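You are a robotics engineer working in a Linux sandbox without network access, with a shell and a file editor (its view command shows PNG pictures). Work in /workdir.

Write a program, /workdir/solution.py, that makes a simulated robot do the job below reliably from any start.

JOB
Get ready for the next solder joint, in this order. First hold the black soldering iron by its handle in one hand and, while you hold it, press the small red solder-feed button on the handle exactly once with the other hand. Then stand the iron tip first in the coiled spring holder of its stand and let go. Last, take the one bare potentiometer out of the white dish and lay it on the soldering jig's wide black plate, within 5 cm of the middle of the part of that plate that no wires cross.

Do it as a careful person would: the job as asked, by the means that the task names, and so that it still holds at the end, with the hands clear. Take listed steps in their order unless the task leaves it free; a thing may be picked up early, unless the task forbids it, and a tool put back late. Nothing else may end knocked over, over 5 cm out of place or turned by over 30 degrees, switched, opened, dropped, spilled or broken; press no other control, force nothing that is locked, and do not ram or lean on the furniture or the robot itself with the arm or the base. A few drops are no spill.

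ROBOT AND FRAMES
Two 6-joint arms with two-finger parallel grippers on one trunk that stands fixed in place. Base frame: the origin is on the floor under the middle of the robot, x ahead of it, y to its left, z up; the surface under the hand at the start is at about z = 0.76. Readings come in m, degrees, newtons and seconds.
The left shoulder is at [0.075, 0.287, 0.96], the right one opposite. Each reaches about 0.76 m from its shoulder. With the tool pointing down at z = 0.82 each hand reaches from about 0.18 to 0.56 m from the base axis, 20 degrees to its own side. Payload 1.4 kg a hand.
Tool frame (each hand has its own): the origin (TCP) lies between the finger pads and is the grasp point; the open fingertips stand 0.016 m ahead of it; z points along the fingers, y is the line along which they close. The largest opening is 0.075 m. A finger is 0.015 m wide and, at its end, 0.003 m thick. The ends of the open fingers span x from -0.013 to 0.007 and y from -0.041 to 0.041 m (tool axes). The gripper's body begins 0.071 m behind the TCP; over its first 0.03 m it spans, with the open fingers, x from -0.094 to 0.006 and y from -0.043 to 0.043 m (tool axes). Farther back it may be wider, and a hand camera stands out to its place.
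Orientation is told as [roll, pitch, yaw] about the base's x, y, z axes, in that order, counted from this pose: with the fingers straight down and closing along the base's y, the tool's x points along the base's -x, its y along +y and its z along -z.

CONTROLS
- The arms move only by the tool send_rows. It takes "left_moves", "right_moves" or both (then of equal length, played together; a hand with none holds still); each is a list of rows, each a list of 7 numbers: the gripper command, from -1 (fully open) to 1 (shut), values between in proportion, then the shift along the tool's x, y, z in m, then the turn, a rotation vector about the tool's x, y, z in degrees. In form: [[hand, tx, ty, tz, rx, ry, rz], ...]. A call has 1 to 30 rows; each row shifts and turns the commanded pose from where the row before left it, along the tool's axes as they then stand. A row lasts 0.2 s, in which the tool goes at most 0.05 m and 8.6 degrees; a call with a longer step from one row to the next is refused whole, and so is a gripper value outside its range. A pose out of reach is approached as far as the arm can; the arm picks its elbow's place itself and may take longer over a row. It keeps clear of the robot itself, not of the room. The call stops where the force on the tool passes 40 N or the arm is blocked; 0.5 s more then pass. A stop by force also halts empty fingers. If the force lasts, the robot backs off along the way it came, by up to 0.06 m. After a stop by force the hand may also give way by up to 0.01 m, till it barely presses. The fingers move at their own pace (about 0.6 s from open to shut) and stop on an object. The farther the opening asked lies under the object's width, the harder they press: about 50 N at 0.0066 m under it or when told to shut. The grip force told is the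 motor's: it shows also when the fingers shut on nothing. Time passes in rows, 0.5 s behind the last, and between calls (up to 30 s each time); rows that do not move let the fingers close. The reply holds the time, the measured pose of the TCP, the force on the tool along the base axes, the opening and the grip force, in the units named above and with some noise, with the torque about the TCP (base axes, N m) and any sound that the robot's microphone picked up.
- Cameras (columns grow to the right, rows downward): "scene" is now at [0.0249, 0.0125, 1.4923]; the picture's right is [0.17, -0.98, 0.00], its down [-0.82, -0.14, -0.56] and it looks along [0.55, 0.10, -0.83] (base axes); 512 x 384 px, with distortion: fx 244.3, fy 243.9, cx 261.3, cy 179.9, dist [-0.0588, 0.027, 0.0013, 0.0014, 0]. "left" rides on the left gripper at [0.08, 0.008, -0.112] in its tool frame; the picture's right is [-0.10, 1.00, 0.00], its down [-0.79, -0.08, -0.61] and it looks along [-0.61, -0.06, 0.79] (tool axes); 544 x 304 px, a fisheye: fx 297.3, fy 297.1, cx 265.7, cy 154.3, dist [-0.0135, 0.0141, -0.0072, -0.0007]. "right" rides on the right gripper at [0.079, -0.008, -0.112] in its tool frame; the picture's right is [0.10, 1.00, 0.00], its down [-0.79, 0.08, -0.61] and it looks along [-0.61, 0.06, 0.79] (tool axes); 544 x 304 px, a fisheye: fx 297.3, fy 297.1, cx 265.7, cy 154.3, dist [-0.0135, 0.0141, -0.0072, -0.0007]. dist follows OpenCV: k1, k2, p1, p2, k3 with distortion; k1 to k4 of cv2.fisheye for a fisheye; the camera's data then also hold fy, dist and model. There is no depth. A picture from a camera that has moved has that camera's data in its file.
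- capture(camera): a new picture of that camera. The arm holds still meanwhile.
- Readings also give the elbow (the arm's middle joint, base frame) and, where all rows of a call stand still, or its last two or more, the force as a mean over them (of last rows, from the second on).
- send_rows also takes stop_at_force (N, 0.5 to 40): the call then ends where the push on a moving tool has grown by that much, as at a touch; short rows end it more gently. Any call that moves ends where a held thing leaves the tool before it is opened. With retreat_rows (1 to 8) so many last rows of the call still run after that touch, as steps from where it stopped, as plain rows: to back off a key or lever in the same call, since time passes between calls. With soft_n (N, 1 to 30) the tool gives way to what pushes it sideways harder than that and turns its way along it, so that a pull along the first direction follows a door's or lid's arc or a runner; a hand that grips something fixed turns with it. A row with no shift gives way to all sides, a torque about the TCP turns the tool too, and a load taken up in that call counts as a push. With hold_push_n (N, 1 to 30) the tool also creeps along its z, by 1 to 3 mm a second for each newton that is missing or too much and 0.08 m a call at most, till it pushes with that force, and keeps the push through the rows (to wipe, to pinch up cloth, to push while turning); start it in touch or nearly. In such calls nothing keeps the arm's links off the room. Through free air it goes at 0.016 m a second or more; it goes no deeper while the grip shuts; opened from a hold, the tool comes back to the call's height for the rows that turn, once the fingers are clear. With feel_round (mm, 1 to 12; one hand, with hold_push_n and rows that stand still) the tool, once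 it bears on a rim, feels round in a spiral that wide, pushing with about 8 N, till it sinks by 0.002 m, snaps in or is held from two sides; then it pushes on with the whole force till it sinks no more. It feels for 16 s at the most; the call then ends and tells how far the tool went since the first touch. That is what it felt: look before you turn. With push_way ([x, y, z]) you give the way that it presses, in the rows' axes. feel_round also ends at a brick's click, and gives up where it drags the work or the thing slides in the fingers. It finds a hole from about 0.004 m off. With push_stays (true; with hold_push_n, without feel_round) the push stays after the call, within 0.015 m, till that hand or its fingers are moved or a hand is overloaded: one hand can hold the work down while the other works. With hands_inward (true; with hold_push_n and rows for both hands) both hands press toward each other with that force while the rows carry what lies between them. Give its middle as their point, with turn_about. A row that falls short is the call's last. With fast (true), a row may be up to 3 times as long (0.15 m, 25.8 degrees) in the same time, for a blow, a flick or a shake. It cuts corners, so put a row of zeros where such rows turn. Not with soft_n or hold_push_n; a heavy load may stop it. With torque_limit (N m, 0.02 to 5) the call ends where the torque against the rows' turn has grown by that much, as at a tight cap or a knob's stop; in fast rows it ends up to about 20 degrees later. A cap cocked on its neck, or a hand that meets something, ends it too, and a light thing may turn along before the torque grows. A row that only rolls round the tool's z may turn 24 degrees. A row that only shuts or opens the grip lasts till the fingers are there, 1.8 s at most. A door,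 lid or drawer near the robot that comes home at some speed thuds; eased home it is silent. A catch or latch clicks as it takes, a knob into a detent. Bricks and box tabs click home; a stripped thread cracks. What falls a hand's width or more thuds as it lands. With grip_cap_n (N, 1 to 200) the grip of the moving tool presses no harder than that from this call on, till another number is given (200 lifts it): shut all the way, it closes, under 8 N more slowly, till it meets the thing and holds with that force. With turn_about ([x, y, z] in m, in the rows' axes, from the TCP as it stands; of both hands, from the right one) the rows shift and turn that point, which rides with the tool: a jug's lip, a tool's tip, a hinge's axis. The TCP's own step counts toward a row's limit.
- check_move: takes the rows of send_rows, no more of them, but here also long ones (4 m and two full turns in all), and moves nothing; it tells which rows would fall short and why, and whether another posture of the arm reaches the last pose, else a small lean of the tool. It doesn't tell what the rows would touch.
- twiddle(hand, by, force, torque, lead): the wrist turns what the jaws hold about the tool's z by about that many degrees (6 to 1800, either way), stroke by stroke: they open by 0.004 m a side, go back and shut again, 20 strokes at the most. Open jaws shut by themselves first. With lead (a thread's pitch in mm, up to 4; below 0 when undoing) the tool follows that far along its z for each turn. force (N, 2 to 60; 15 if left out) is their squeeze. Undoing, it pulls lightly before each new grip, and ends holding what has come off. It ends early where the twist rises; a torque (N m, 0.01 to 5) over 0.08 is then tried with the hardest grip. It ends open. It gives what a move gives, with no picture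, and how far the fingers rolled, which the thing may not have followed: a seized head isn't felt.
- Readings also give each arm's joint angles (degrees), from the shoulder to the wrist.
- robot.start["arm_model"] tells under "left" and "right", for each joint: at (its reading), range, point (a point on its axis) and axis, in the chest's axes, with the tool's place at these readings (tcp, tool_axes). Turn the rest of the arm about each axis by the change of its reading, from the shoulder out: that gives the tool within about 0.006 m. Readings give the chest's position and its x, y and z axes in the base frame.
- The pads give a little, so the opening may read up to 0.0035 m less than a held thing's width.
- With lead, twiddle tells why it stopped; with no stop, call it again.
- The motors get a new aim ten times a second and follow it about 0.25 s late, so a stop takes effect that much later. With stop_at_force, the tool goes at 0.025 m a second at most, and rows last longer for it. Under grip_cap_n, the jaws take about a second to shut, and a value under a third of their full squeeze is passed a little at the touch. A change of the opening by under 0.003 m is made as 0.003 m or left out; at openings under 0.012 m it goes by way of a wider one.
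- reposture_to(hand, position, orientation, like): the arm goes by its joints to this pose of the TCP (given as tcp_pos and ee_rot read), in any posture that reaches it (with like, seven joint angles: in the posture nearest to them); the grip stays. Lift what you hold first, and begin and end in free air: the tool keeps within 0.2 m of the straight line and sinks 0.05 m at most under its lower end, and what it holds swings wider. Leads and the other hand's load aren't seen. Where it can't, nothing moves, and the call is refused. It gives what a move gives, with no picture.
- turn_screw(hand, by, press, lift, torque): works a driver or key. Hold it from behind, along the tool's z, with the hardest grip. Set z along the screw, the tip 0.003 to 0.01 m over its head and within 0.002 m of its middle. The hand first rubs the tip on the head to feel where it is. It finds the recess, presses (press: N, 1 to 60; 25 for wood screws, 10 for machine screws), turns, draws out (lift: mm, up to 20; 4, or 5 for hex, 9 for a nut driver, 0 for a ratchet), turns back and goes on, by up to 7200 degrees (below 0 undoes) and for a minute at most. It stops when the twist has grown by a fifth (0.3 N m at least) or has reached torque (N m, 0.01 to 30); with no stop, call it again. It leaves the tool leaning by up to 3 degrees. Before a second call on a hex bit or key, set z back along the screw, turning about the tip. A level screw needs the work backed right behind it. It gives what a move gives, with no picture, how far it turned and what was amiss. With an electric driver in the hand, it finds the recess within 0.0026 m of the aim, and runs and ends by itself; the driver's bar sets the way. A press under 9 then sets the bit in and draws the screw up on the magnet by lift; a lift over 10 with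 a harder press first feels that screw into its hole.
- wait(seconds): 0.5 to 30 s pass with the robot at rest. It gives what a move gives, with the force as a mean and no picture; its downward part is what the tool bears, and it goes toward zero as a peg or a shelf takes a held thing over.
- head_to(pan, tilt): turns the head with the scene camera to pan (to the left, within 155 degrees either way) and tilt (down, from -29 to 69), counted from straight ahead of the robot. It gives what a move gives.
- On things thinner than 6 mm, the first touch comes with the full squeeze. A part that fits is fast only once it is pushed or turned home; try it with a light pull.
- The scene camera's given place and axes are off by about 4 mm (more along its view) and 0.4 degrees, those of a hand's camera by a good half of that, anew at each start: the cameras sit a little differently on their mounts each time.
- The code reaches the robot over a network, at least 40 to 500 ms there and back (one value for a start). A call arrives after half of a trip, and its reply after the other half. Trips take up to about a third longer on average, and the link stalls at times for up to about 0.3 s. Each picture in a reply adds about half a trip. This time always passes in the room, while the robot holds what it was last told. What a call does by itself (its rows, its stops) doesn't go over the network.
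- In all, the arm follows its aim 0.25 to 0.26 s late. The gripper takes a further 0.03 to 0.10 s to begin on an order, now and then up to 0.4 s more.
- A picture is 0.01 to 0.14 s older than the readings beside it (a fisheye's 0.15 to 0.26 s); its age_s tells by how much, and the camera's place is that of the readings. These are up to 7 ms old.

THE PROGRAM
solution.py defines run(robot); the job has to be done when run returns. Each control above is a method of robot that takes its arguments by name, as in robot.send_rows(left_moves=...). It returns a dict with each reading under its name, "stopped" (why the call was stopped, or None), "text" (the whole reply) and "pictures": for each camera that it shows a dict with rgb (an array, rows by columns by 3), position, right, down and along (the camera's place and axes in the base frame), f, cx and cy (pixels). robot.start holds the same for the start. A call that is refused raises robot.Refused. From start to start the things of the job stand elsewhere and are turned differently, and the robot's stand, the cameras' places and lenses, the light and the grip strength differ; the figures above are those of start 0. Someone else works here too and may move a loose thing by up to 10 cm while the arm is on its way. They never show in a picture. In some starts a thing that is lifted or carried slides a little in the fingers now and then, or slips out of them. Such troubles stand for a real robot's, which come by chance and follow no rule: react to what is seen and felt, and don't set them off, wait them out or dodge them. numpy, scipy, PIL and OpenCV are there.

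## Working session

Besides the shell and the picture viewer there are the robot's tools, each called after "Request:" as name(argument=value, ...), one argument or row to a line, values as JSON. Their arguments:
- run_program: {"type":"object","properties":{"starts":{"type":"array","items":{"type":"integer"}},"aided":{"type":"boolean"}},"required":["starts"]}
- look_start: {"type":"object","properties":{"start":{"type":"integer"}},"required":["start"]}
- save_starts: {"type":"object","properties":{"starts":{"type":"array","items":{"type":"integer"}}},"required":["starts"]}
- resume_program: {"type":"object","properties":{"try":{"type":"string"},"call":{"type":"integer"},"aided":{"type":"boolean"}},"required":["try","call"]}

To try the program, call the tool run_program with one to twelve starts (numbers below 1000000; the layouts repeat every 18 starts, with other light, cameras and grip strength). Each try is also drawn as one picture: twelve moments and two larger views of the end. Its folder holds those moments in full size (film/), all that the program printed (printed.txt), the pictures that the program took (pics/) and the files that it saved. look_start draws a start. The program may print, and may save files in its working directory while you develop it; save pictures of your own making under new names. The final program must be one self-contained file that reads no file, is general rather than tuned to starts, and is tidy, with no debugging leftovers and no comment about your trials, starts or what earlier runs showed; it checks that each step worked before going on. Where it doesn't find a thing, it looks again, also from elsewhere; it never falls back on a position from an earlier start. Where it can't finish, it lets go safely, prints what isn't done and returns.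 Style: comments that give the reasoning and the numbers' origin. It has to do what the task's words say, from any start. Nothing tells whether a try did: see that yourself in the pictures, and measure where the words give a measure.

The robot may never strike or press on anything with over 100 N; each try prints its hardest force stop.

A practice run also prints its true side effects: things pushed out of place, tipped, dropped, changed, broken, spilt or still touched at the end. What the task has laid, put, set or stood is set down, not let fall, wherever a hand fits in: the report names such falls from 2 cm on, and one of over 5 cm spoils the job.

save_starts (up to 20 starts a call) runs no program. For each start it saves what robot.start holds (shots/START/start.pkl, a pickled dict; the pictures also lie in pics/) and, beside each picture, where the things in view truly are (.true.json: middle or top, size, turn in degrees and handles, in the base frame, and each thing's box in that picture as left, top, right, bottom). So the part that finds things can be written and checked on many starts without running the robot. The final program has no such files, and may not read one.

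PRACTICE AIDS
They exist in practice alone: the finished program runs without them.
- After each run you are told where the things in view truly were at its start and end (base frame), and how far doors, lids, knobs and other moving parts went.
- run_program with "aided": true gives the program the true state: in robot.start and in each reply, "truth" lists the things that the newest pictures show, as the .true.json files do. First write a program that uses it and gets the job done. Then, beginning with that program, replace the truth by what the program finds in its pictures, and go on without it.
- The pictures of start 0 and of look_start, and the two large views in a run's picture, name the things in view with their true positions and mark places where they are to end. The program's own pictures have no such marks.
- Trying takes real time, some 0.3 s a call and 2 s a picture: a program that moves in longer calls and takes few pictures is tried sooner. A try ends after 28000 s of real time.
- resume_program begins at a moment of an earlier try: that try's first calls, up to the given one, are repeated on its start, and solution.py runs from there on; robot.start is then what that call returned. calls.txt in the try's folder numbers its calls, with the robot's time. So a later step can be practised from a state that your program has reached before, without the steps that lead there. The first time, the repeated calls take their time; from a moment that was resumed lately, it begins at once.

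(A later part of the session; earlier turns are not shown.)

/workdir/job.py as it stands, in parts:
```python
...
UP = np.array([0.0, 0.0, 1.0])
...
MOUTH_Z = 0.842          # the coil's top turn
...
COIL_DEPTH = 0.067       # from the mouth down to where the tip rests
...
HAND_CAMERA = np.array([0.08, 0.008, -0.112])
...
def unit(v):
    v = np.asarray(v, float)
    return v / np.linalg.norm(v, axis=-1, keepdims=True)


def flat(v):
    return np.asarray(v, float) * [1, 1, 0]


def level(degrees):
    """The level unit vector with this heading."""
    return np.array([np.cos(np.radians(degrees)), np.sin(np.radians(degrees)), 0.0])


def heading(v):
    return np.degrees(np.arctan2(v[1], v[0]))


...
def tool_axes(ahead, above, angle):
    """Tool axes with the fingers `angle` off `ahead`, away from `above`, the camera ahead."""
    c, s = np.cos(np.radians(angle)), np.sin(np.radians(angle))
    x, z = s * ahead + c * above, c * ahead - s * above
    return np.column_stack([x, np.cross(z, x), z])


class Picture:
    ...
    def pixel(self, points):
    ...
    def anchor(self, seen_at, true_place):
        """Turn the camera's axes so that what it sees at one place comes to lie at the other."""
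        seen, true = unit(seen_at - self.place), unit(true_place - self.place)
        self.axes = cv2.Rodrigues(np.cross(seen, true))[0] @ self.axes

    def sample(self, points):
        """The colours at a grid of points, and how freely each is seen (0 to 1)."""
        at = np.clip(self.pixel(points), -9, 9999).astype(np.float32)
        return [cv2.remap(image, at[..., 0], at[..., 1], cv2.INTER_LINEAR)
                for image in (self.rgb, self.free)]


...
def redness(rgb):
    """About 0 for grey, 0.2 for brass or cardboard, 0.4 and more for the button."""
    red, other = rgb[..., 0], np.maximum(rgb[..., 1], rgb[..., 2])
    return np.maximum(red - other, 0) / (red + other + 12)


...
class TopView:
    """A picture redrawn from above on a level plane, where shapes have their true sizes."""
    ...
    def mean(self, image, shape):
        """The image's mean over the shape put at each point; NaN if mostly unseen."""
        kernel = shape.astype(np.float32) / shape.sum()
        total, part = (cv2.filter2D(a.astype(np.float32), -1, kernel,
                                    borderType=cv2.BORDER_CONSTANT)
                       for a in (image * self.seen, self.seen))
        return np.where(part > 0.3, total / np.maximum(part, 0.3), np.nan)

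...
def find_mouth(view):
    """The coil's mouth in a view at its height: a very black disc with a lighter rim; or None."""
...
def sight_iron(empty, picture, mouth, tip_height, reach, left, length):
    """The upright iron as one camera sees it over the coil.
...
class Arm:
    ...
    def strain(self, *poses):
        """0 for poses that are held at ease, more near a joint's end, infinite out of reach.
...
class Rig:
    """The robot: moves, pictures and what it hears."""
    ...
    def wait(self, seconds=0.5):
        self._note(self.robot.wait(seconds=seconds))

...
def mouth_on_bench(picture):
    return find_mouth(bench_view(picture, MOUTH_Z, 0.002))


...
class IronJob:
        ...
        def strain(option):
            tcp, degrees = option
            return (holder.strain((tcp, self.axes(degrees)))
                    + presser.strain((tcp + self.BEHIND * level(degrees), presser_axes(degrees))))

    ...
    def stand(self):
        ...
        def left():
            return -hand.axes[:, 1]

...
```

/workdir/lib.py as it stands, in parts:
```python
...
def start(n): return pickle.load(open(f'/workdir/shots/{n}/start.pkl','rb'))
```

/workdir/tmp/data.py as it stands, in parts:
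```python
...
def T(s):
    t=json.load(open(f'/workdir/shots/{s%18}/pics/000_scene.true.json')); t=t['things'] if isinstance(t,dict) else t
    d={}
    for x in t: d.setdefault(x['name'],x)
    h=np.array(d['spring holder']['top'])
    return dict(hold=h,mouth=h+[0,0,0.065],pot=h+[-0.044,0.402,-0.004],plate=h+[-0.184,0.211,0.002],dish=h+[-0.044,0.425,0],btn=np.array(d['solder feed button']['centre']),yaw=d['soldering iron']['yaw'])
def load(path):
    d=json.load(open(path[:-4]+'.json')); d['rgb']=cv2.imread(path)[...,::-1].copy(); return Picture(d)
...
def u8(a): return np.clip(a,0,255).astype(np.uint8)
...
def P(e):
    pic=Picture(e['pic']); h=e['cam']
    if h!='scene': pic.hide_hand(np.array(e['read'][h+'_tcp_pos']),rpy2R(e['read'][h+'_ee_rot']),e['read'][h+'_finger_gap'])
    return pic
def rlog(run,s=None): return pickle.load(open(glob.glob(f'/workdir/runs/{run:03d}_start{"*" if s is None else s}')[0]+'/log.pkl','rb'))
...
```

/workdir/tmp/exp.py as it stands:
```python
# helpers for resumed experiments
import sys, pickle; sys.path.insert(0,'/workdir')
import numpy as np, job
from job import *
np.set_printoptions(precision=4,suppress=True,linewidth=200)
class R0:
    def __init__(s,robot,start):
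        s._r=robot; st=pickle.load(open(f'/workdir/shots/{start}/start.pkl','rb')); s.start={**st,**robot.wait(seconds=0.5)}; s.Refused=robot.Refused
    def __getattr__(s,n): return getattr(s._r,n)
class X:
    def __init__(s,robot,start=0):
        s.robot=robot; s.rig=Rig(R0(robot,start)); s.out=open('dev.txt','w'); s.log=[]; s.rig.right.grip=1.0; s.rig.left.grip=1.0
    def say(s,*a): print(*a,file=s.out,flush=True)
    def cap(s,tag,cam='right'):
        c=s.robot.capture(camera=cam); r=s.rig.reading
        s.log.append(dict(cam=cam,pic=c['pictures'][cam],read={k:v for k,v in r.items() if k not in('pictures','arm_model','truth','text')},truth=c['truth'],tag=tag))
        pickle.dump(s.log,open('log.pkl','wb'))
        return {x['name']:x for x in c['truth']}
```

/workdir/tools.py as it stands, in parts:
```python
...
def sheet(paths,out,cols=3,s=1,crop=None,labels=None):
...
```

View /workdir/tmp/a.png

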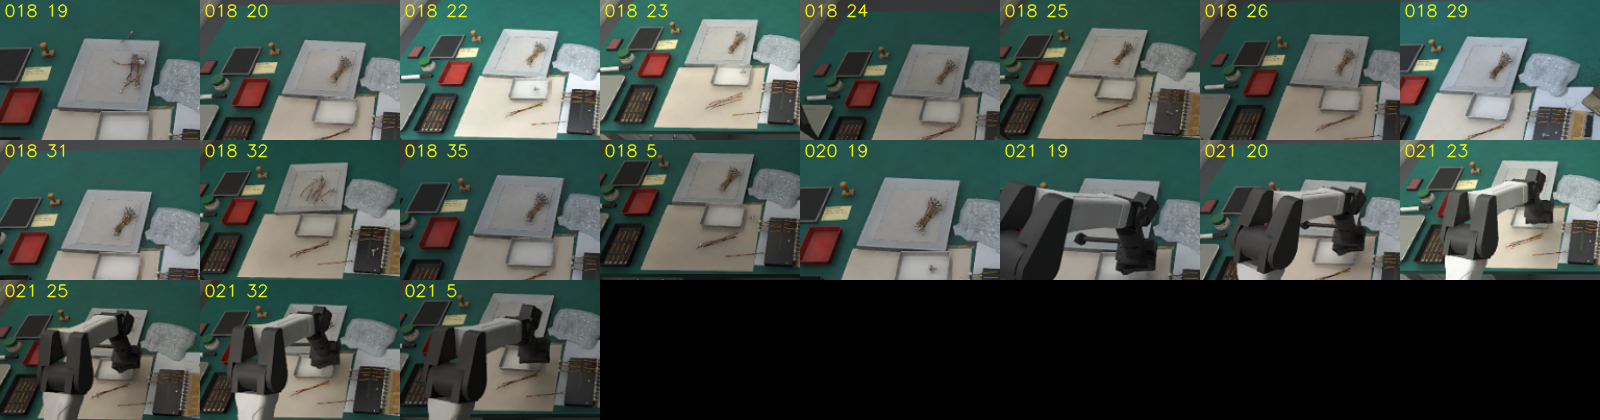

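```bash
cd /workdir/tmp; cat > t1.py <<'E'
from data import *
import glob,re
ims=[];tags=[]
for s,(y,x) in ((19,(100,130)),(32,(90,130))):
    for f in sorted(glob.glob(f'/workdir/runs/018_start{s}/film/*.png')):
        ims.append(cv2.imread(f)[y:y+140,x:x+200,::-1]); tags.append(f'{s} '+f.split('_')[-1][:-4])
sheet(ims,'/workdir/tmp/a.png',6,1.3,None,tags)
E
python t1.py; for s in 19 32; do grep -v 'stroke [A-E]' ../runs/018_start$s/dev.txt | cut -c1-150 | tail -22; done
```

```text
[c4 p1 t5.3] head iron [ 0.2774 -0.3183  0.784 ] 102.8
[c8 p3 t8.9] look iron [ 0.2665 -0.3074  0.784 ] 99.31
[c12 p5 t11.6] hover iron [ 0.2753 -0.3085  0.784 ] 100.5
[c16 p5 t17.8] touch [ 0.2795 -0.3445  0.7832]
[c21 p8 t20.1] before grip 0.03529 0.006008
[c22 p8 t21.7] gap 0.0247
[c23 p8 t23.0] press at [ 0.35   -0.3447  0.88  ] 70 0.2403
[c29 p11 t26.9] in hand [0.0352 0.0025 0.0084] button [ 0.361  -0.3149  0.8834]
[c35 p13 t37.6] left sees [ 0.3639 -0.3144  0.8845] [ 0.3397 -0.8255 -0.4509]
[c43 p17 t42.6] hover [-2.1567 -1.6902 28.6171] share 0
[c51 p21 t46.8] hover [-0.8682  0.5683 24.3666] share 0.5009
[c51 p21 t46.8] joints [ 74.3  59.4  68.4 -17.2 120.5 -79.6] [-29.8  12.9 121.1  50.2  68.4  79.2]
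[c152 p38 t193.9] head pot [0.4234 0.1859 0.773 ] [ 0.2932 -0.0042  0.779 ]
[c158 p41 t204.5] specks [([0.4173, 0.1893, 0.773], 0.66)]
[c162 p43 t206.7] specks [([0.4173, 0.1899, 0.773], 0.6)]
[c168 p45 t213.5] specks [([0.4204, 0.1934, 0.7741], 0.5)]
[c168 p45 t213.5] touch [0.4167 0.1946 0.7801] pot in tool [-1.2767  3.6738  6.0101]
[c169 p45 t216.3] gap 0.018
[c170 p45 t217.5] gap 0.0175
[c175 p47 t222.2] over plate [ 0.2964 -0.0049  0.8271] 0.0175
[c177 p47 t227.0] plate touch [ 0.2981 -0.0075  0.7984] 0.0175
[c182 p48 t235.1] laid [ 0.2932 -0.0042  0.779 ] [(array([ 0.3061, -0.0292,  0.787 ]), np.float32(0.55272925))]
[c66 p26 t68.5] joints [ 64.7  43.5  99.1 -32.7 120.8 -79.5] [ -4.4  20.  110.7  47.   67.9  95.2]
[c167 p43 t214.9] head pot [0.5836 0.2816 0.773 ] [0.451 0.092 0.779]
[c173 p46 t225.8] specks [([0.5728, 0.2824, 0.773], 0.63)]
[c177 p48 t228.4] specks [([0.5727, 0.2838, 0.773], 0.52)]
[c184 p50 t234.3] specks [([0.572, 0.2967, 0.7893], 0.53)]
[c184 p50 t234.3] touch [0.5719 0.2874 0.7984] pot in tool [ 9.394  -1.4703  8.8824]
[c191 p52 t243.0] specks [([0.5781, 0.2887, 0.7744], 0.3)]
[c191 p52 t243.0] touch [0.5825 0.3009 0.7842] pot in tool [-12.0902  -6.4812   8.5973]
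[c199 p54 t252.2] specks [([0.5885, 0.2845, 0.7743], 0.38)]
[c199 p54 t252.2] touch [0.5869 0.2916 0.7839] pot in tool [-7.1085 -0.3942  9.7122]
[c200 p54 t255.2] gap 0
[c200 p54 t255.2] TROUBLE the potentiometer is not in the hand
[c205 p56 t262.5] head pot [0.5819 0.2461 0.773 ] [0.451 0.092 0.779]
[c211 p59 t273.6] specks [([0.5687, 0.2527, 0.773], 0.38)]
[c215 p61 t276.4] specks [([0.5696, 0.2508, 0.773], 0.41)]
[c224 p64 t285.5] specks [([0.5748, 0.2571, 0.7772], 0.5)]
[c224 p64 t285.5] touch [0.5736 0.2563 0.7857] pot in tool [ 0.8617 -0.4237  8.6061]
[c225 p64 t288.3] gap 0.0058
[c226 p64 t289.6] gap 0.0056
[c231 p66 t294.5] over plate [0.4557 0.0948 0.8235] 0.0056
[c233 p66 t299.6] plate touch [0.4592 0.0924 0.8039] 0.0056
[c238 p67 t307.9] laid [0.453 0.092 0.779] [(array([0.4709, 0.074 , 0.787 ]), np.float32(0.5745153))]
```

View /workdir/tmp/a.png

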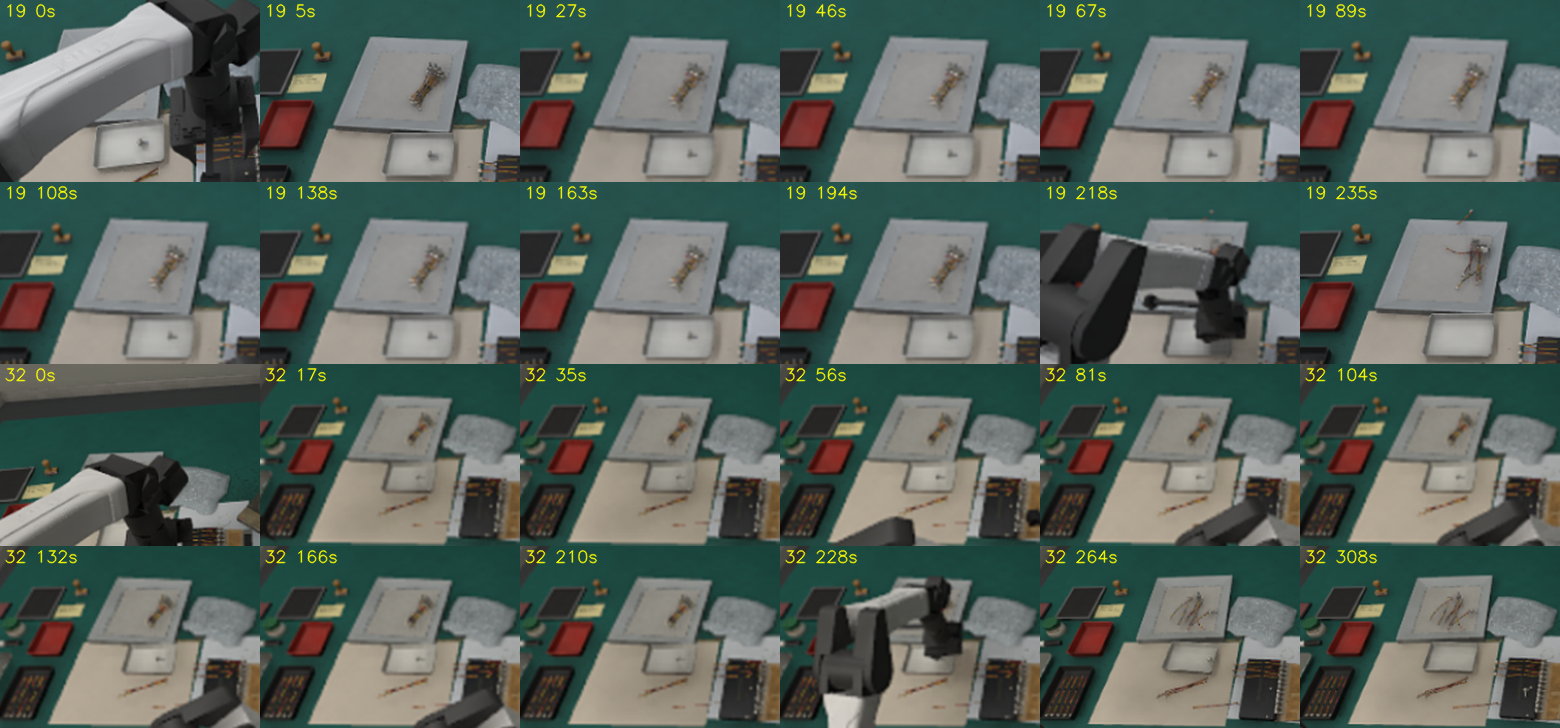

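```bash
cd /workdir; cat > tmp/exp_rel.py <<'E'
import sys; sys.path.insert(0,'/workdir/tmp'); sys.path.insert(0,'/workdir')
from exp import *
import json,os
def run(robot):
    out=open('dev.txt','w')
    n=int(open('/workdir/tmp/count').read()); open('/workdir/tmp/count','w').write(str(n+1))
    def heard(r): print(n,r['clock'],r['left_finger_gap'],r['left_tcp_pos'],[l for l in r['text'].split('\n') if 'heard' in l],file=out,flush=True)
    if n==0:
        for _ in range(4): heard(robot.wait(seconds=1))
    else:
        heard(robot.send_rows(left_moves=[[1-2*0.045/0.075,0,0,0,0,0,0]]))
        for _ in range(2): heard(robot.wait(seconds=1))
E
echo 0 > tmp/count; cp tmp/exp_rel.py solution.py
```

```text
(no output)
```

Request:
resume_program(
  try="022_start36",
  call=207,
)

```text
start 36: the program ran to its end; ended at 249 s after 4 calls; force stops 0; side effects: lead was pushed out of place; lead was pushed out of place; pot is still touched; picture: runs/025_start36/film.png
truly, at the start (base frame, m): soldering iron middle [0.353, -0.209, 0.771], turned 106.0 degrees; solder feed button middle [0.356, -0.208, 0.782], slid to -0.0 (shut 0.0, open 0.002); spring holder top [0.564, -0.116, 0.777], turned -90.0 degrees; jig-held potentiometer middle [0.52, 0.286, 0.773], turned -90.0 degrees; black jig plate top [0.38, 0.095, 0.779], turned -95.0 degrees; jig-held potentiometer middle [0.345, 0.048, 0.772], turned -95.0 degrees; jig-held potentiometer middle [0.361, 0.046, 0.772], turned -95.0 degrees; short paper sheet middle [0.387, -0.158, 0.76], its own corners [[0.311, -0.076, 0.76], [0.297, -0.216, 0.761], [0.461, -0.234, 0.76], [0.479, -0.106, 0.76]], 100% lying open; potentiometer shaft middle [0.344, 0.036, 0.77], turned to 150.0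 degrees (shut 0.0, open 300.0); jig-held potentiometer middle [0.376, 0.045, 0.772], turned -95.0 degrees; potentiometer shaft middle [0.36, 0.034, 0.77], turned to 150.0 degrees (shut 0.0, open 300.0); lead plug middle [0.377, 0.156, 0.763], turned to -0.1 degrees (shut 0.0, open 100.0); potentiometer shaft middle [0.375, 0.033, 0.77], turned to 150.0 degrees (shut 0.0, open 300.0); jig-held potentiometer middle [0.392, 0.044, 0.772], turned -95.0 degrees; potentiometer shaft middle [0.391, 0.031, 0.77], turned to 150.0 degrees (shut 0.0, open 300.0); jig-held potentiometer middle [0.407, 0.042, 0.772], turned -95.0 degrees
truly, at the end (base frame, m): soldering iron middle [0.577, -0.11, 0.887], turned -165.0 degrees; solder feed button middle [0.565, -0.112, 0.889], slid to -0.0 (shut 0.0, open 0.002); spring holder top [0.564, -0.116, 0.777], turned -90.0 degrees; black jig plate top [0.382, 0.095, 0.779], turned -95.0 degrees; soldering jig middle [0.421, 0.046, 0.77], turned -95.0 degrees; lead wire middle [0.457, 0.071, 0.78], turned to -0.9 degrees (shut 0.0, open 100.0); lead wire middle [0.454, 0.129, 0.78], turned to -0.1 degrees (shut 0.0, open 100.0); jig-held potentiometer middle [0.409, 0.042, 0.772], turned -95.0 degrees; jig-held potentiometer middle [0.393, 0.043, 0.772], turned -95.0 degrees; jig-held potentiometer middle [0.425, 0.04, 0.772], turned -95.0 degrees; jig-held potentiometer middle [0.378, 0.044, 0.772], turned -95.0 degrees; lead wire middle [0.47, 0.07, 0.78], turned to -0.9 degrees (shut 0.0, open 100.0); jig-held potentiometer middle [0.44, 0.039, 0.772], turned -95.0 degrees; jig-held potentiometer middle [0.362, 0.046, 0.772], turned -95.0 degrees; lead plug middle [0.377, 0.156, 0.763], turned to -0.5 degrees (shut 0.0, open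 100.0); wired potentiometer middle [0.456, 0.038, 0.772], turned -95.0 degrees
truly, parts that move: solder feed button slides from 0 (shut) to 2 (open) mm: -0 at the start, -0 to 1.9 on the way, -0 at the end; potentiometer shaft turns from 0 (shut) to 300 (open) degrees: 150 at the start, 150 to 150 on the way, 150 at the end; potentiometer shaft turns from 0 (shut) to 300 (open) degrees: 150 at the start, 150 to 150 on the way, 150 at the end; lead plug turns from 0 (shut) to 100 (open) degrees: -0.1 at the start, -0.5 to -0.1 on the way, -0.5 at the end; potentiometer shaft turns from 0 (shut) to 300 (open) degrees: 150 at the start, 150 to 150 on the way, 150 at the end; potentiometer shaft turns from 0 (shut) to 300 (open) degrees: 150 at the start, 150 to 150 on the way, 150 at the end; lead plug turns from 0 (shut) to 100 (open) degrees: -0 at the start, -0 to -0 on the way, -0 at the end; lead plug turns from 0 (shut) to 100 (open) degrees: 0 at the start, 0 to 0.2 on the way, 0.2 at the end
```

Request:
resume_program(
  try="022_start36",
  call=207,
)

```text
start 36: the program ran to its end; ended at 246 s after 3 calls; force stops 0; side effects: none; picture: runs/026_start36/film.png
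truly, at the start (base frame, m): soldering iron middle [0.353, -0.209, 0.771], turned 106.0 degrees; solder feed button middle [0.356, -0.208, 0.782], slid to -0.0 (shut 0.0, open 0.002); spring holder top [0.564, -0.116, 0.777], turned -90.0 degrees; jig-held potentiometer middle [0.52, 0.286, 0.773], turned -90.0 degrees; black jig plate top [0.38, 0.095, 0.779], turned -95.0 degrees; jig-held potentiometer middle [0.345, 0.048, 0.772], turned -95.0 degrees; jig-held potentiometer middle [0.361, 0.046, 0.772], turned -95.0 degrees; short paper sheet middle [0.387, -0.158, 0.76], its own corners [[0.311, -0.076, 0.76], [0.297, -0.216, 0.761], [0.461, -0.234, 0.76], [0.479, -0.106, 0.76]], 100% lying open; potentiometer shaft middle [0.344, 0.036, 0.77], turned to 150.0 degrees (shut 0.0, open 300.0); jig-held potentiometer middle [0.376, 0.045, 0.772], turned -95.0 degrees; potentiometer shaft middle [0.36, 0.034, 0.77], turned to 150.0 degrees (shut 0.0, open 300.0); lead plug middle [0.377, 0.156, 0.763], turned to -0.1 degrees (shut 0.0, open 100.0); potentiometer shaft middle [0.375, 0.033, 0.77], turned to 150.0 degrees (shut 0.0, open 300.0); jig-held potentiometer middle [0.392, 0.044, 0.772], turned -95.0 degrees; potentiometer shaft middle [0.391, 0.031, 0.77], turned to 150.0 degrees (shut 0.0, open 300.0); jig-held potentiometer middle [0.407, 0.042, 0.772], turned -95.0 degrees
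truly, at the end (base frame, m): soldering iron middle [0.577, -0.11, 0.887], turned -165.0 degrees; solder feed button middle [0.565, -0.112, 0.889], slid to -0.0 (shut 0.0, open 0.002); spring holder top [0.564, -0.116, 0.777], turned -90.0 degrees; jig-held potentiometer middle [0.409, 0.089, 0.787], turned -93.0 degrees; black jig plate top [0.381, 0.095, 0.779], turned -95.0 degrees; potentiometer shaft middle [0.409, 0.077, 0.783], turned to 150.0 degrees (shut 0.0, open 300.0); soldering jig middle [0.42, 0.046, 0.77], turned -95.0 degrees; lead wire middle [0.456, 0.105, 0.78], turned to -0.0 degrees (shut 0.0, open 100.0); lead wire middle [0.456, 0.071, 0.78], turned to -0.9 degrees (shut 0.0, open 100.0); lead wire middle [0.453, 0.129, 0.78], turned to -0.1 degrees (shut 0.0, open 100.0); jig-held potentiometer middle [0.409, 0.042, 0.772], turned -95.0 degrees; jig-held potentiometer middle [0.393, 0.043, 0.772], turned -95.0 degrees; lead wire middle [0.473, 0.105, 0.78], turned to 0.0 degrees (shut 0.0, open 100.0); lead wire middle [0.47, 0.071, 0.78], turned to -0.9 degrees (shut 0.0, open 100.0); potentiometer shaft middle [0.407, 0.03, 0.77], turned to 150.0 degrees (shut 0.0, open 300.0); lead plug middle [0.377, 0.156, 0.763], turned to -0.5 degrees (shut 0.0, open 100.0)
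truly, parts that move: solder feed button slides from 0 (shut) to 2 (open) mm: -0 at the start, -0 to -0 on the way, -0 at the end; potentiometer shaft turns from 0 (shut) to 300 (open) degrees: 150 at the start, 150 to 150 on the way, 150 at the end; potentiometer shaft turns from 0 (shut) to 300 (open) degrees: 150 at the start, 150 to 150 on the way, 150 at the end; lead plug turns from 0 (shut) to 100 (open) degrees: -0.1 at the start, -0.5 to -0.1 on the way, -0.5 at the end; potentiometer shaft turns from 0 (shut) to 300 (open) degrees: 150 at the start, 150 to 150 on the way, 150 at the end; potentiometer shaft turns from 0 (shut) to 300 (open) degrees: 150 at the start, 150 to 150 on the way, 150 at the end; potentiometer shaft turns from 0 (shut) to 300 (open) degrees: 150 at the start, 150 to 150 on the way, 150 at the end; lead wire turns from 0 (shut) to 100 (open) degrees: -0 at the start, -0 to -0 on the way, -0 at the end
```

```bash
cd /workdir; cat runs/02[56]*/dev.txt
```

```text
0 243.6 0.0138 [0.4062, 0.0922, 0.7976] ['heard: thud']
0 245.3 0.0138 [0.4063, 0.0922, 0.7976] []
0 247.0 0.0138 [0.4063, 0.0922, 0.7975] []
0 248.7 0.0138 [0.4063, 0.0922, 0.7975] []
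1 243.0 0.0449 [0.4055, 0.0926, 0.7958] []
1 244.7 0.0449 [0.4054, 0.0927, 0.7957] []
1 246.4 0.0449 [0.4053, 0.0927, 0.7956] []
```

```bash
cd /workdir/tmp; cat > t1.py <<'E'
from data import *
ims=[];tags=[]
for s in (37,38,47,49,36):
    M=rlog(22,s); sc=[e for e in M if e['cam']=='scene']
    ref=P(sc[1]); h=T(s)['hold']
    good=[]
    for e in sc[1:]:
        p=P(e)
        if np.abs(p.axes-ref.axes).max()>0.01: continue
        c=p.pixel(h+[0.15,0.39,0]).astype(int)
        im=p.rgb[c[1]-24:c[1]+20,c[0]-22:c[0]+22]
        if (im.mean(-1)<45).mean()>0.1: continue
        good.append((im,e['read']['clock']))
    pick=[good[0]]+good[-6:]
    while len(pick)<7: pick.append(pick[-1])
    for im,t in pick:
        ims.append(cv2.resize(u8(im*150/np.median(im)),None,fx=5,fy=5,interpolation=cv2.INTER_CUBIC)); tags.append(f'{s} {t}')
sheet(ims,'/workdir/tmp/a.png',7,1,None,tags)
E
python t1.py
```

```text
Traceback (most recent call last):
  File "/workdir/tmp/t1.py", line 14, in <module>
    pick=[good[0]]+good[-6:]
          ~~~~^^^
IndexError: list index out of range
```

View /workdir/tmp/a.png

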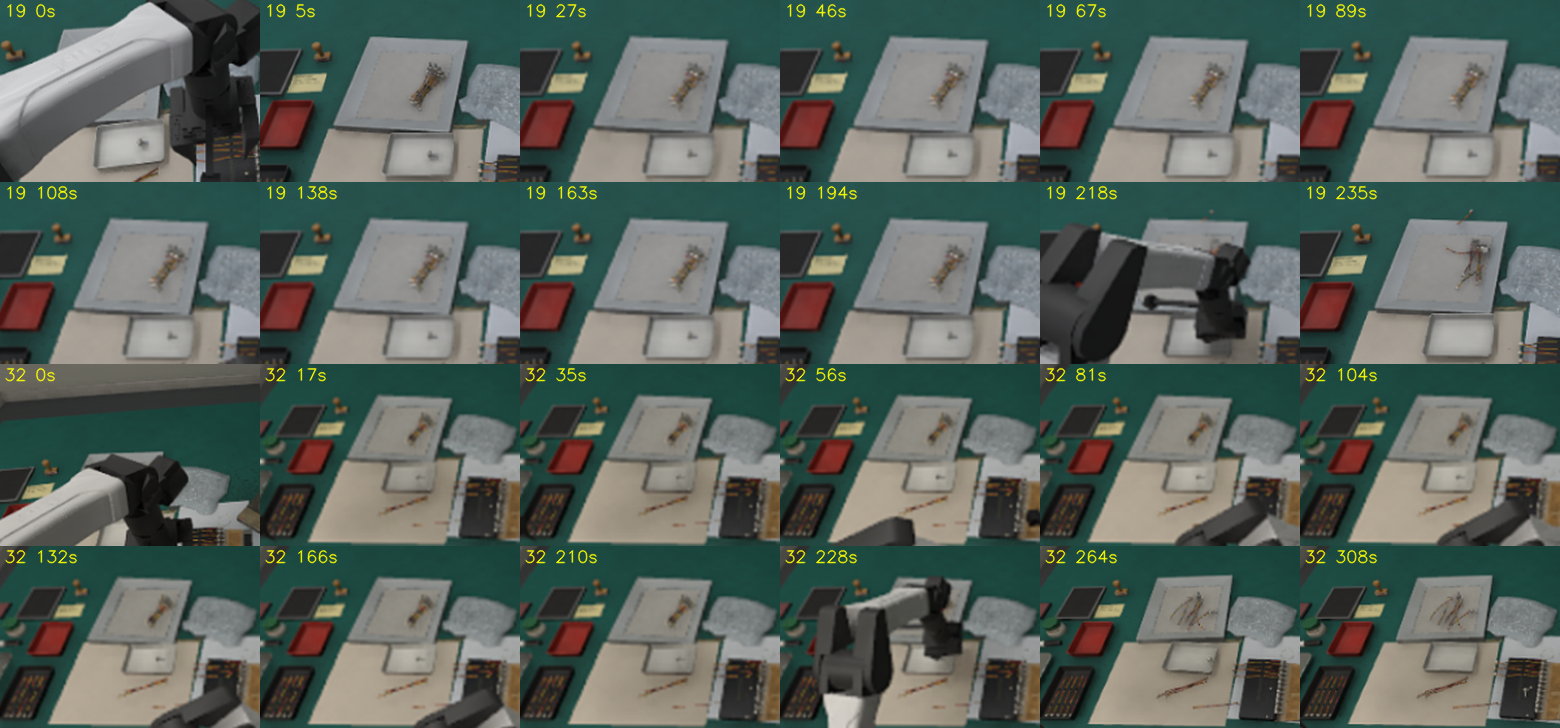

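```bash
cd /workdir/tmp; cat > t1.py <<'E'
from data import *
ims=[];tags=[]
for s in (37,47,49,43,36):
    M=rlog(22,s); sc=[e for e in M if e['cam']=='scene']
    ref=P(sc[1]); h=T(s)['hold']
    c=ref.pixel(h+[0.15,0.39,0]).astype(int)
    cut=lambda e: P(e).rgb[c[1]-24:c[1]+20,c[0]-22:c[0]+22]
    pot=[e for e in sc if e['tag']=='head pot'][0]
    es=[sc[1],pot,sc[-1]]
    a=[cut(e)*150/np.median(cut(e)) for e in es]
    for im,t in list(zip(a,[e['read']['clock'] for e in es]))+[(128+4*(a[1]-a[0]),'d01'),(128+4*(a[2]-a[1]),'d12')]:
        ims.append(cv2.resize(u8(im),None,fx=5,fy=5,interpolation=cv2.INTER_CUBIC)); tags.append(f'{s} {t}')
sheet(ims,'/workdir/tmp/a.png',5,1,None,tags)
E
python t1.py
```

```text
(no output)
```

View /workdir/tmp/a.png

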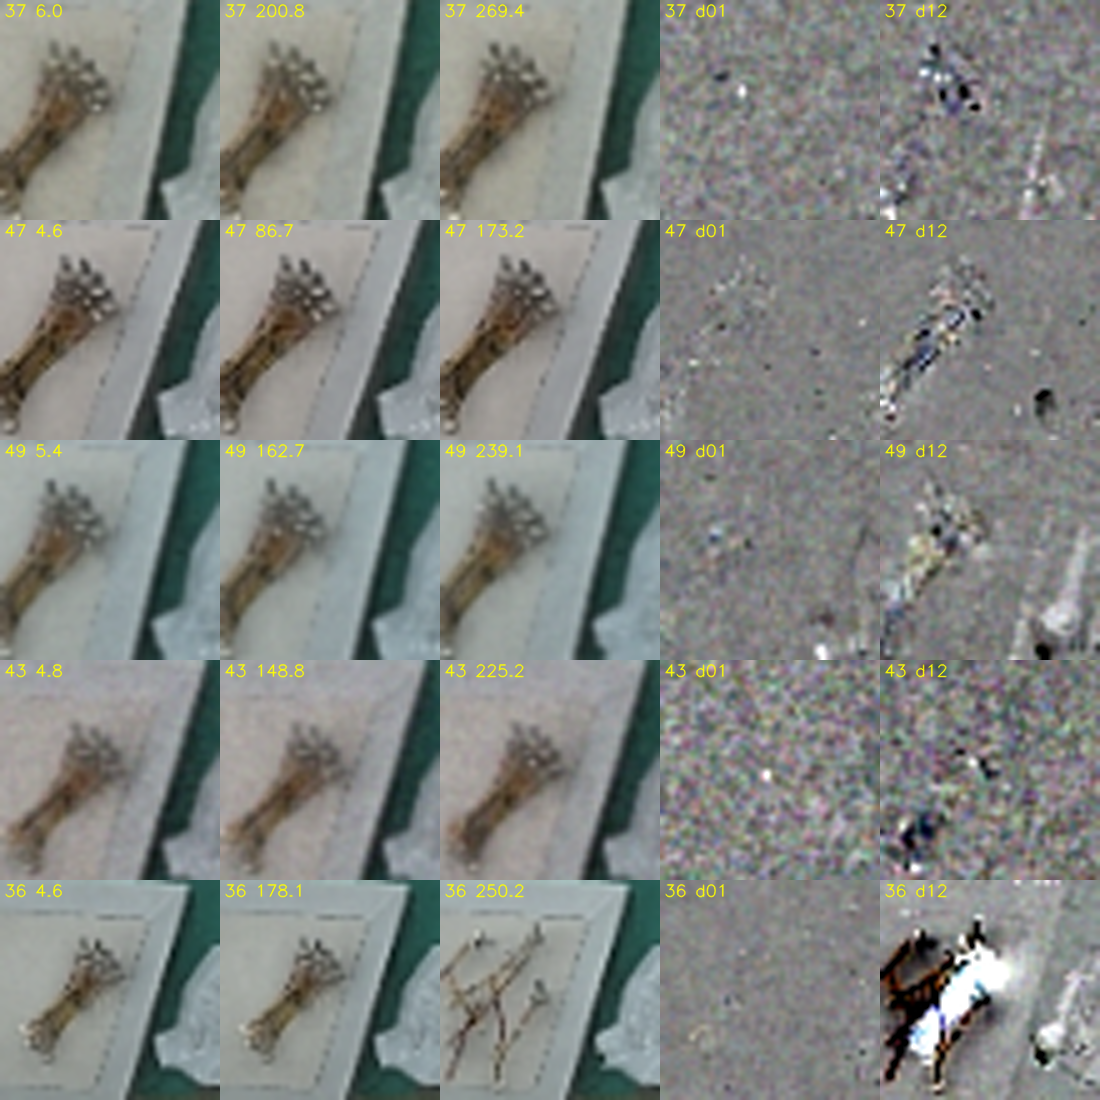

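```bash
cd /workdir
cd tmp; cat > t1.py <<'E'
from data import *
class R: start=pickle.load(open('/workdir/shots/0/start.pkl','rb'))
rig=Rig(R); head=np.array([0.025,0.0,1.49])
def post(mouth,degrees,distance):
    axes = tool_axes(-level(degrees), UP, 90 + 41)
    sight = level(degrees) * np.cos(np.radians(28)) - UP * np.sin(np.radians(28))
    return mouth - distance * sight - axes @ HAND_CAMERA, axes
pts=np.array([[0,s*0.041,0.016] for s in(-1,1)]+[[x,s*0.072,-0.055] for s in(-1,1) for x in(-0.05,0.007)])
seen=set()
for s in range(18):
    m=T(s)['mouth']; key=tuple(m.round(2))
    if key in seen: continue
    seen.add(key)
    n=np.cross(UP,unit(flat(m-head))); out=[]
    for a in (40,45,50,60,70):
        for d in (0.25,0.275,0.3,0.35,0.4):
            p=post(m,heading(m)-a,d); c=((p[0]+pts@p[1].T-m)@n).min()
            st=rig.left.strain(p); out.append(((70-a)/15+(d-0.25)*15+st,a,d,c*1000,st))
    out.sort(); print(s,m[:2],' | '.join('%.1f a%d d%.3f c%.0f s%.1f'%o for o in out[:4]))
E
python t1.py
```

```text
0 [ 0.564 -0.116] 1.7 a50 d0.275 c30 s0.0 | 1.7 a45 d0.250 c3 s0.1 | 1.7 a50 d0.250 c13 s0.4 | 1.9 a60 d0.300 c71 s0.5
1 [ 0.464 -0.216] 1.7 a50 d0.275 c28 s0.0 | 1.9 a45 d0.250 c1 s0.2 | 1.9 a50 d0.250 c11 s0.6 | 2.0 a40 d0.250 c-9 s0.0
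2 [ 0.514 -0.216] 2.8 a40 d0.300 c19 s0.0 | 2.8 a45 d0.300 c32 s0.4 | 2.8 a50 d0.350 c78 s0.0 | 3.1 a50 d0.300 c45 s1.0
3 [ 0.564 -0.166] 2.7 a45 d0.300 c33 s0.3 | 2.8 a40 d0.300 c20 s0.0 | 2.8 a50 d0.350 c79 s0.0 | 3.0 a50 d0.300 c46 s0.9
4 [ 0.614 -0.166] 3.9 a45 d0.400 c95 s0.0 | 3.9 a40 d0.350 c48 s0.4 | 4.2 a45 d0.350 c64 s1.0 | 4.2 a40 d0.400 c76 s0.0
5 [ 0.664 -0.166] 5.5 a40 d0.400 c77 s1.2 | 6.1 a45 d0.400 c95 s2.2 | 6.9 a40 d0.350 c49 s3.4 | 8.2 a50 d0.400 c113 s4.6
7 [ 0.614 -0.116] 2.9 a50 d0.350 c80 s0.1 | 3.0 a40 d0.300 c21 s0.3 | 3.1 a45 d0.300 c34 s0.7 | 3.2 a45 d0.350 c65 s0.0
8 [ 0.564 -0.216] 3.8 a40 d0.350 c47 s0.3 | 3.9 a45 d0.400 c94 s0.0 | 4.1 a45 d0.350 c63 s0.9 | 4.2 a40 d0.400 c75 s0.0
10 [ 0.514 -0.166] 1.6 a50 d0.250 c12 s0.3 | 1.7 a45 d0.250 c2 s0.0 | 1.7 a50 d0.275 c29 s0.0 | 1.7 a60 d0.300 c70 s0.3
11 [ 0.514 -0.066] 0.0 a70 d0.250 c52 s0.0 | 0.4 a70 d0.275 c73 s0.0 | 0.7 a60 d0.250 c33 s0.0 | 0.7 a70 d0.300 c93 s0.0
12 [ 0.514 -0.116] 0.7 a60 d0.250 c33 s0.0 | 0.7 a70 d0.250 c52 s0.7 | 0.8 a70 d0.275 c72 s0.4 | 0.9 a70 d0.300 c93 s0.1
13 [ 0.464 -0.166] 0.7 a60 d0.250 c32 s0.0 | 0.8 a70 d0.250 c51 s0.8 | 0.9 a70 d0.275 c71 s0.5 | 1.0 a70 d0.300 c92 s0.3
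```

```bash
cd /workdir/tmp; cat > t1.py <<'E'
from data import *
import job
job.log=lambda *a:None
left=level(-45)
ims=[]
for s in (36,38,39,40,41,43,44,49,50,52,37):
    M=rlog(22,s)
    sc=[i for i,e in enumerate(M) if e['cam']=='scene']
    ip=[i for i,e in enumerate(M) if e['tag']=='post'][-1]
    mouth=mouth_on_bench(P(M[ip]))
    ie=[i for i in sc if i>ip][0]; empty=P(M[ie]); lempty=P(M[ie-1])
    new=[P(e) for e in M if e['tag']=='head pot'][0]
    out=[]
    if np.abs(new.axes-empty.axes).max()>0.01: new=P(M[30])
    _,off,lean,h,m=sight_iron(empty,new,mouth,-COIL_DEPTH,0.02,left,0.19)
    out.append('head %.3f %.1f %.3f m=%.2f'%(off,np.degrees(lean),h,m))
    def red(empty,new):
        sight=mouth-empty.place; across=unit(np.cross(sight,UP))
        up,side=np.mgrid[0.015:0.085:0.001,-0.04:0.04:0.001]
        plane=mouth+up[...,None]*UP+side[...,None]*across
        a,b=(redness(cv2.GaussianBlur(p.sample(plane)[0],(0,0),1.0)) for p in (empty,new))
        d=b-cv2.dilate(a,np.ones((5,5))); i=np.unravel_index(d.argmax(),d.shape)
        ims.append(u8(new.sample(plane)[0][::-1]*1.5))
        return 'red %.2f at %.3f %.3f'%(d.max(),up[i],side[i])
    out.append(red(empty,new))
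    st=[i for i,e in enumerate(M) if e['tag']=='stands']
    if st:
        seen=find_mouth(TopView(lempty,mouth,0.09,MOUTH_Z,0.001))
        if seen is not None: lempty.anchor(seen,mouth)
        ln=copy.copy(lempty); ln.rgb=P(M[st[0]]).rgb
        out.append('left '+red(lempty,ln))
    print(s,*out,sep=' | ')
sheet(ims,'/workdir/tmp/a.png',8,2.4,None,['']*len(ims))
E
python t1.py
```

```text
36 | head -0.007 -2.6 -0.054 m=0.87 | red 0.23 at 0.042 -0.005 | left red 0.34 at 0.045 -0.004
38 | head -0.002 -11.0 -0.072 m=0.66 | red 0.28 at 0.040 -0.010 | left red 0.36 at 0.039 -0.008
39 | head 0.001 -7.5 -0.085 m=0.80 | red 0.35 at 0.030 0.000 | left red 0.40 at 0.044 0.007
40 | head -0.005 -4.9 -0.062 m=0.86 | red 0.30 at 0.039 -0.004 | left red 0.36 at 0.040 -0.003
41 | head -0.004 -9.5 -0.058 m=0.85 | red 0.22 at 0.041 -0.007 | left red 0.31 at 0.039 -0.006
43 | head -0.011 -5.9 -0.055 m=0.79 | red 0.37 at 0.050 -0.013 | left red 0.36 at 0.040 -0.013
44 | head -0.005 -10.4 -0.078 m=0.84 | red 0.32 at 0.040 -0.008 | left red 0.34 at 0.038 -0.006
49 | head -0.003 -5.2 -0.056 m=0.85 | red 0.32 at 0.041 -0.003 | left red 0.25 at 0.037 -0.002
50 | head 0.002 -7.6 -0.061 m=0.78 | red 0.24 at 0.045 -0.001 | left red 0.37 at 0.037 -0.001
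52 | head -0.007 -10.9 -0.054 m=0.84 | red 0.28 at 0.053 -0.016 | left red 0.37 at 0.043 -0.018
37 | head 0.020 15.9 -0.081 m=0.53 | red 0.00 at 0.015 -0.040
```

View /workdir/tmp/a.png

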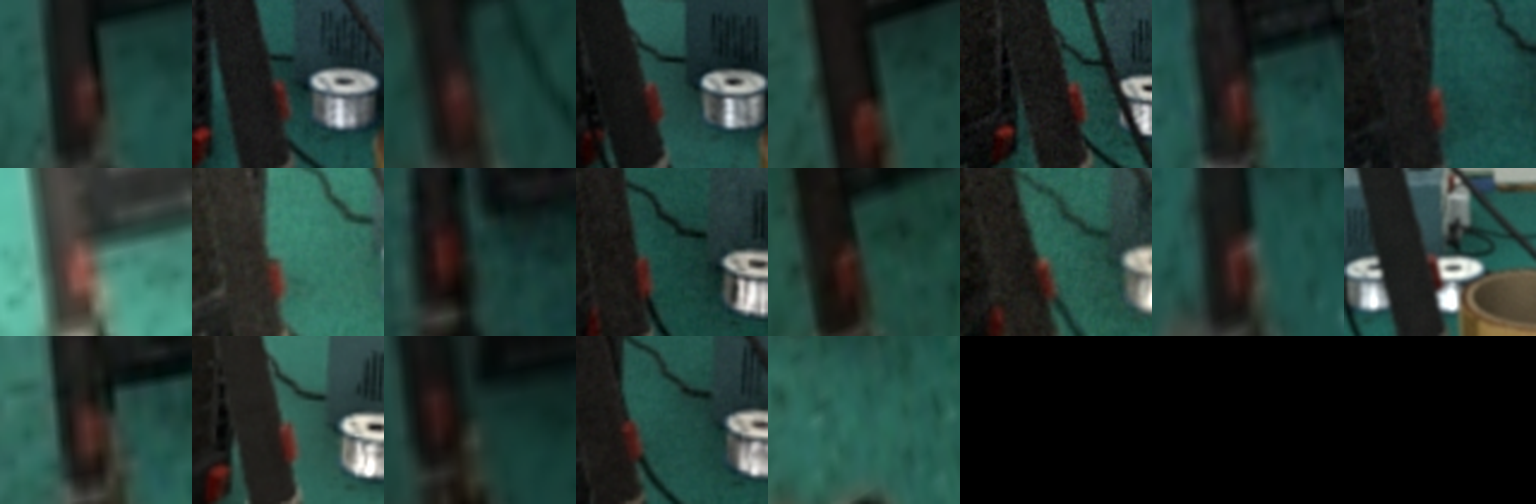

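```bash
cd /workdir; for d in runs/018_* runs/022_*; do echo -n "$(basename $d): "; grep -E 'before grip|in hand|left the tool' $d/dev.txt | sed -E 's/.*before grip ([^ ]+) .*/b \1/; s/.*in hand \[ ?([^]]+)\].*/h \1/; s/.*\* stopped.*/SLIP/; s/.*While.*//' | tr '\n' '|'; echo; done; sed -n 1,22p runs/022_start38/dev.txt | cut -c1-140
```

```text
018_start19: b 0.03529|h 0.0352 0.0025 0.0084|
018_start20: b 0.03338|h 0.0333 0.0024 0.0076|
018_start22: b 0.03675|h 0.0363 0.0037 0.0089|
018_start23: b 0.03274|h 0.0329 0.0027 0.0074|SLIP|
018_start24: b 0.03546|h 0.0357 0.0012 0.0086|
018_start25: b 0.03388|h 0.0343 0.0022 0.008 |
018_start26: b 0.03724|h 0.0368 0.0029 0.0091|
018_start29: b 0.03684|h 0.0371 0.0068 0.0092|
018_start31: b 0.03728|h 0.0366 0.0033 0.009 |
018_start32: b 0.03699|SLIP|[c22 p7 t23.8] TROUBLE the right hand was stopped: stopped in row 1 (right hand): the held thing left the tool; the commanded pose is now the measured one|b 0.03715|h 0.0365 0.0017 0.009 |
018_start35: b 0.0364|h 0.0369 0.0059 0.0092|
018_start5: b 0.03692|h 0.0364 0.0037 0.0089|SLIP|[c182 p49 t235.6] TROUBLE the left hand was stopped: stopped in row 5 (left hand): the held thing left the tool; the commanded pose is now the measured one|
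022_start36: b 0.03699|SLIP||b 0.04049|h 0.0399 0.0059 0.0104|
022_start37: b 0.03463|h 0.0334 0.0016 0.0077|
022_start38: b 0.03668|SLIP||b 0.03487|SLIP||b 0.03578|h 0.0343 -0.0021  0.008 |
022_start39: b 0.03851|h 0.0385 0.003  0.0098|
022_start40: b 0.03541|h 0.0351 0.0023 0.0084|
022_start41: b 0.03586|h 0.0345 0.0008 0.0081|
022_start43: b 0.03581|h 0.0357 0.0038 0.0086|
022_start44: b 0.03864|h 0.0367 0.0016 0.0091|
022_start47: b 0.03636|
022_start49: b 0.03866|h 0.0391 0.0033 0.0101|
022_start50: b 0.03454|h 0.0339 0.0049 0.0079|
022_start52: b 0.03704|h 0.0358 0.0028 0.0087|
[c4 p1 t5.6] head iron [ 0.3081 -0.2961  0.784 ] 67.26
[c8 p3 t11.9] look iron [ 0.3144 -0.304   0.784 ] 64.65
[c12 p5 t16.1] hover iron [ 0.3163 -0.3105  0.784 ] 64.39
[c29 p5 t36.1] creep [21.1 18.9 17.2 15.3 14.5 12.2 11.1  9.2  7.7  6.9  4.9  3.3  2.4  1.9  1.9]
[c32 p7 t37.9] before grip 0.03668 -0.002274
[c33 p7 t40.0] gap 0.0249
[c34 p7 t42.3]   * stopped in row 4 (right hand): the held thing left the tool; the commanded pose is now the measured one ['heard: thud']
[c34 p7 t42.3] While pressing the iron's button and standing it in its coil: the right hand was stopped: stopped in row 4 (right hand): the 
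[c38 p8 t48.2] head iron [ 0.3093 -0.2922  0.784 ] 68.16
[c42 p10 t54.0] look iron [ 0.316 -0.3    0.784] 65.67
[c46 p12 t58.1] hover iron [ 0.3175 -0.3057  0.784 ] 64.43
[c61 p12 t75.8] creep [17.9 16.4 14.5 13.4 12.2 10.4  8.4  7.5  5.9  4.8  2.7  2.6  2.5  2.3]
[c64 p14 t77.6] before grip 0.03487 3.886e-05
[c65 p14 t80.0] gap 0.0249
[c66 p14 t82.2]   * stopped in row 4 (right hand): the held thing left the tool; the commanded pose is now the measured one []
[c66 p14 t82.2] While pressing the iron's button and standing it in its coil: the right hand was stopped: stopped in row 4 (right hand): the
[c70 p15 t88.3] head iron [ 0.3055 -0.2898  0.784 ] 67.45
[c74 p17 t94.0] look iron [ 0.3127 -0.297   0.784 ] 65.03
[c78 p19 t98.2] hover iron [ 0.3142 -0.3024  0.784 ] 63.73
[c92 p19 t115.1] creep [17.4 15.3 14.2 12.5 11.   9.7  7.4  5.6  4.5  2.9  2.4  2.4  1.8]
[c95 p21 t117.0] before grip 0.03578 0.003015
[c96 p21 t119.0] gap 0.0252
```

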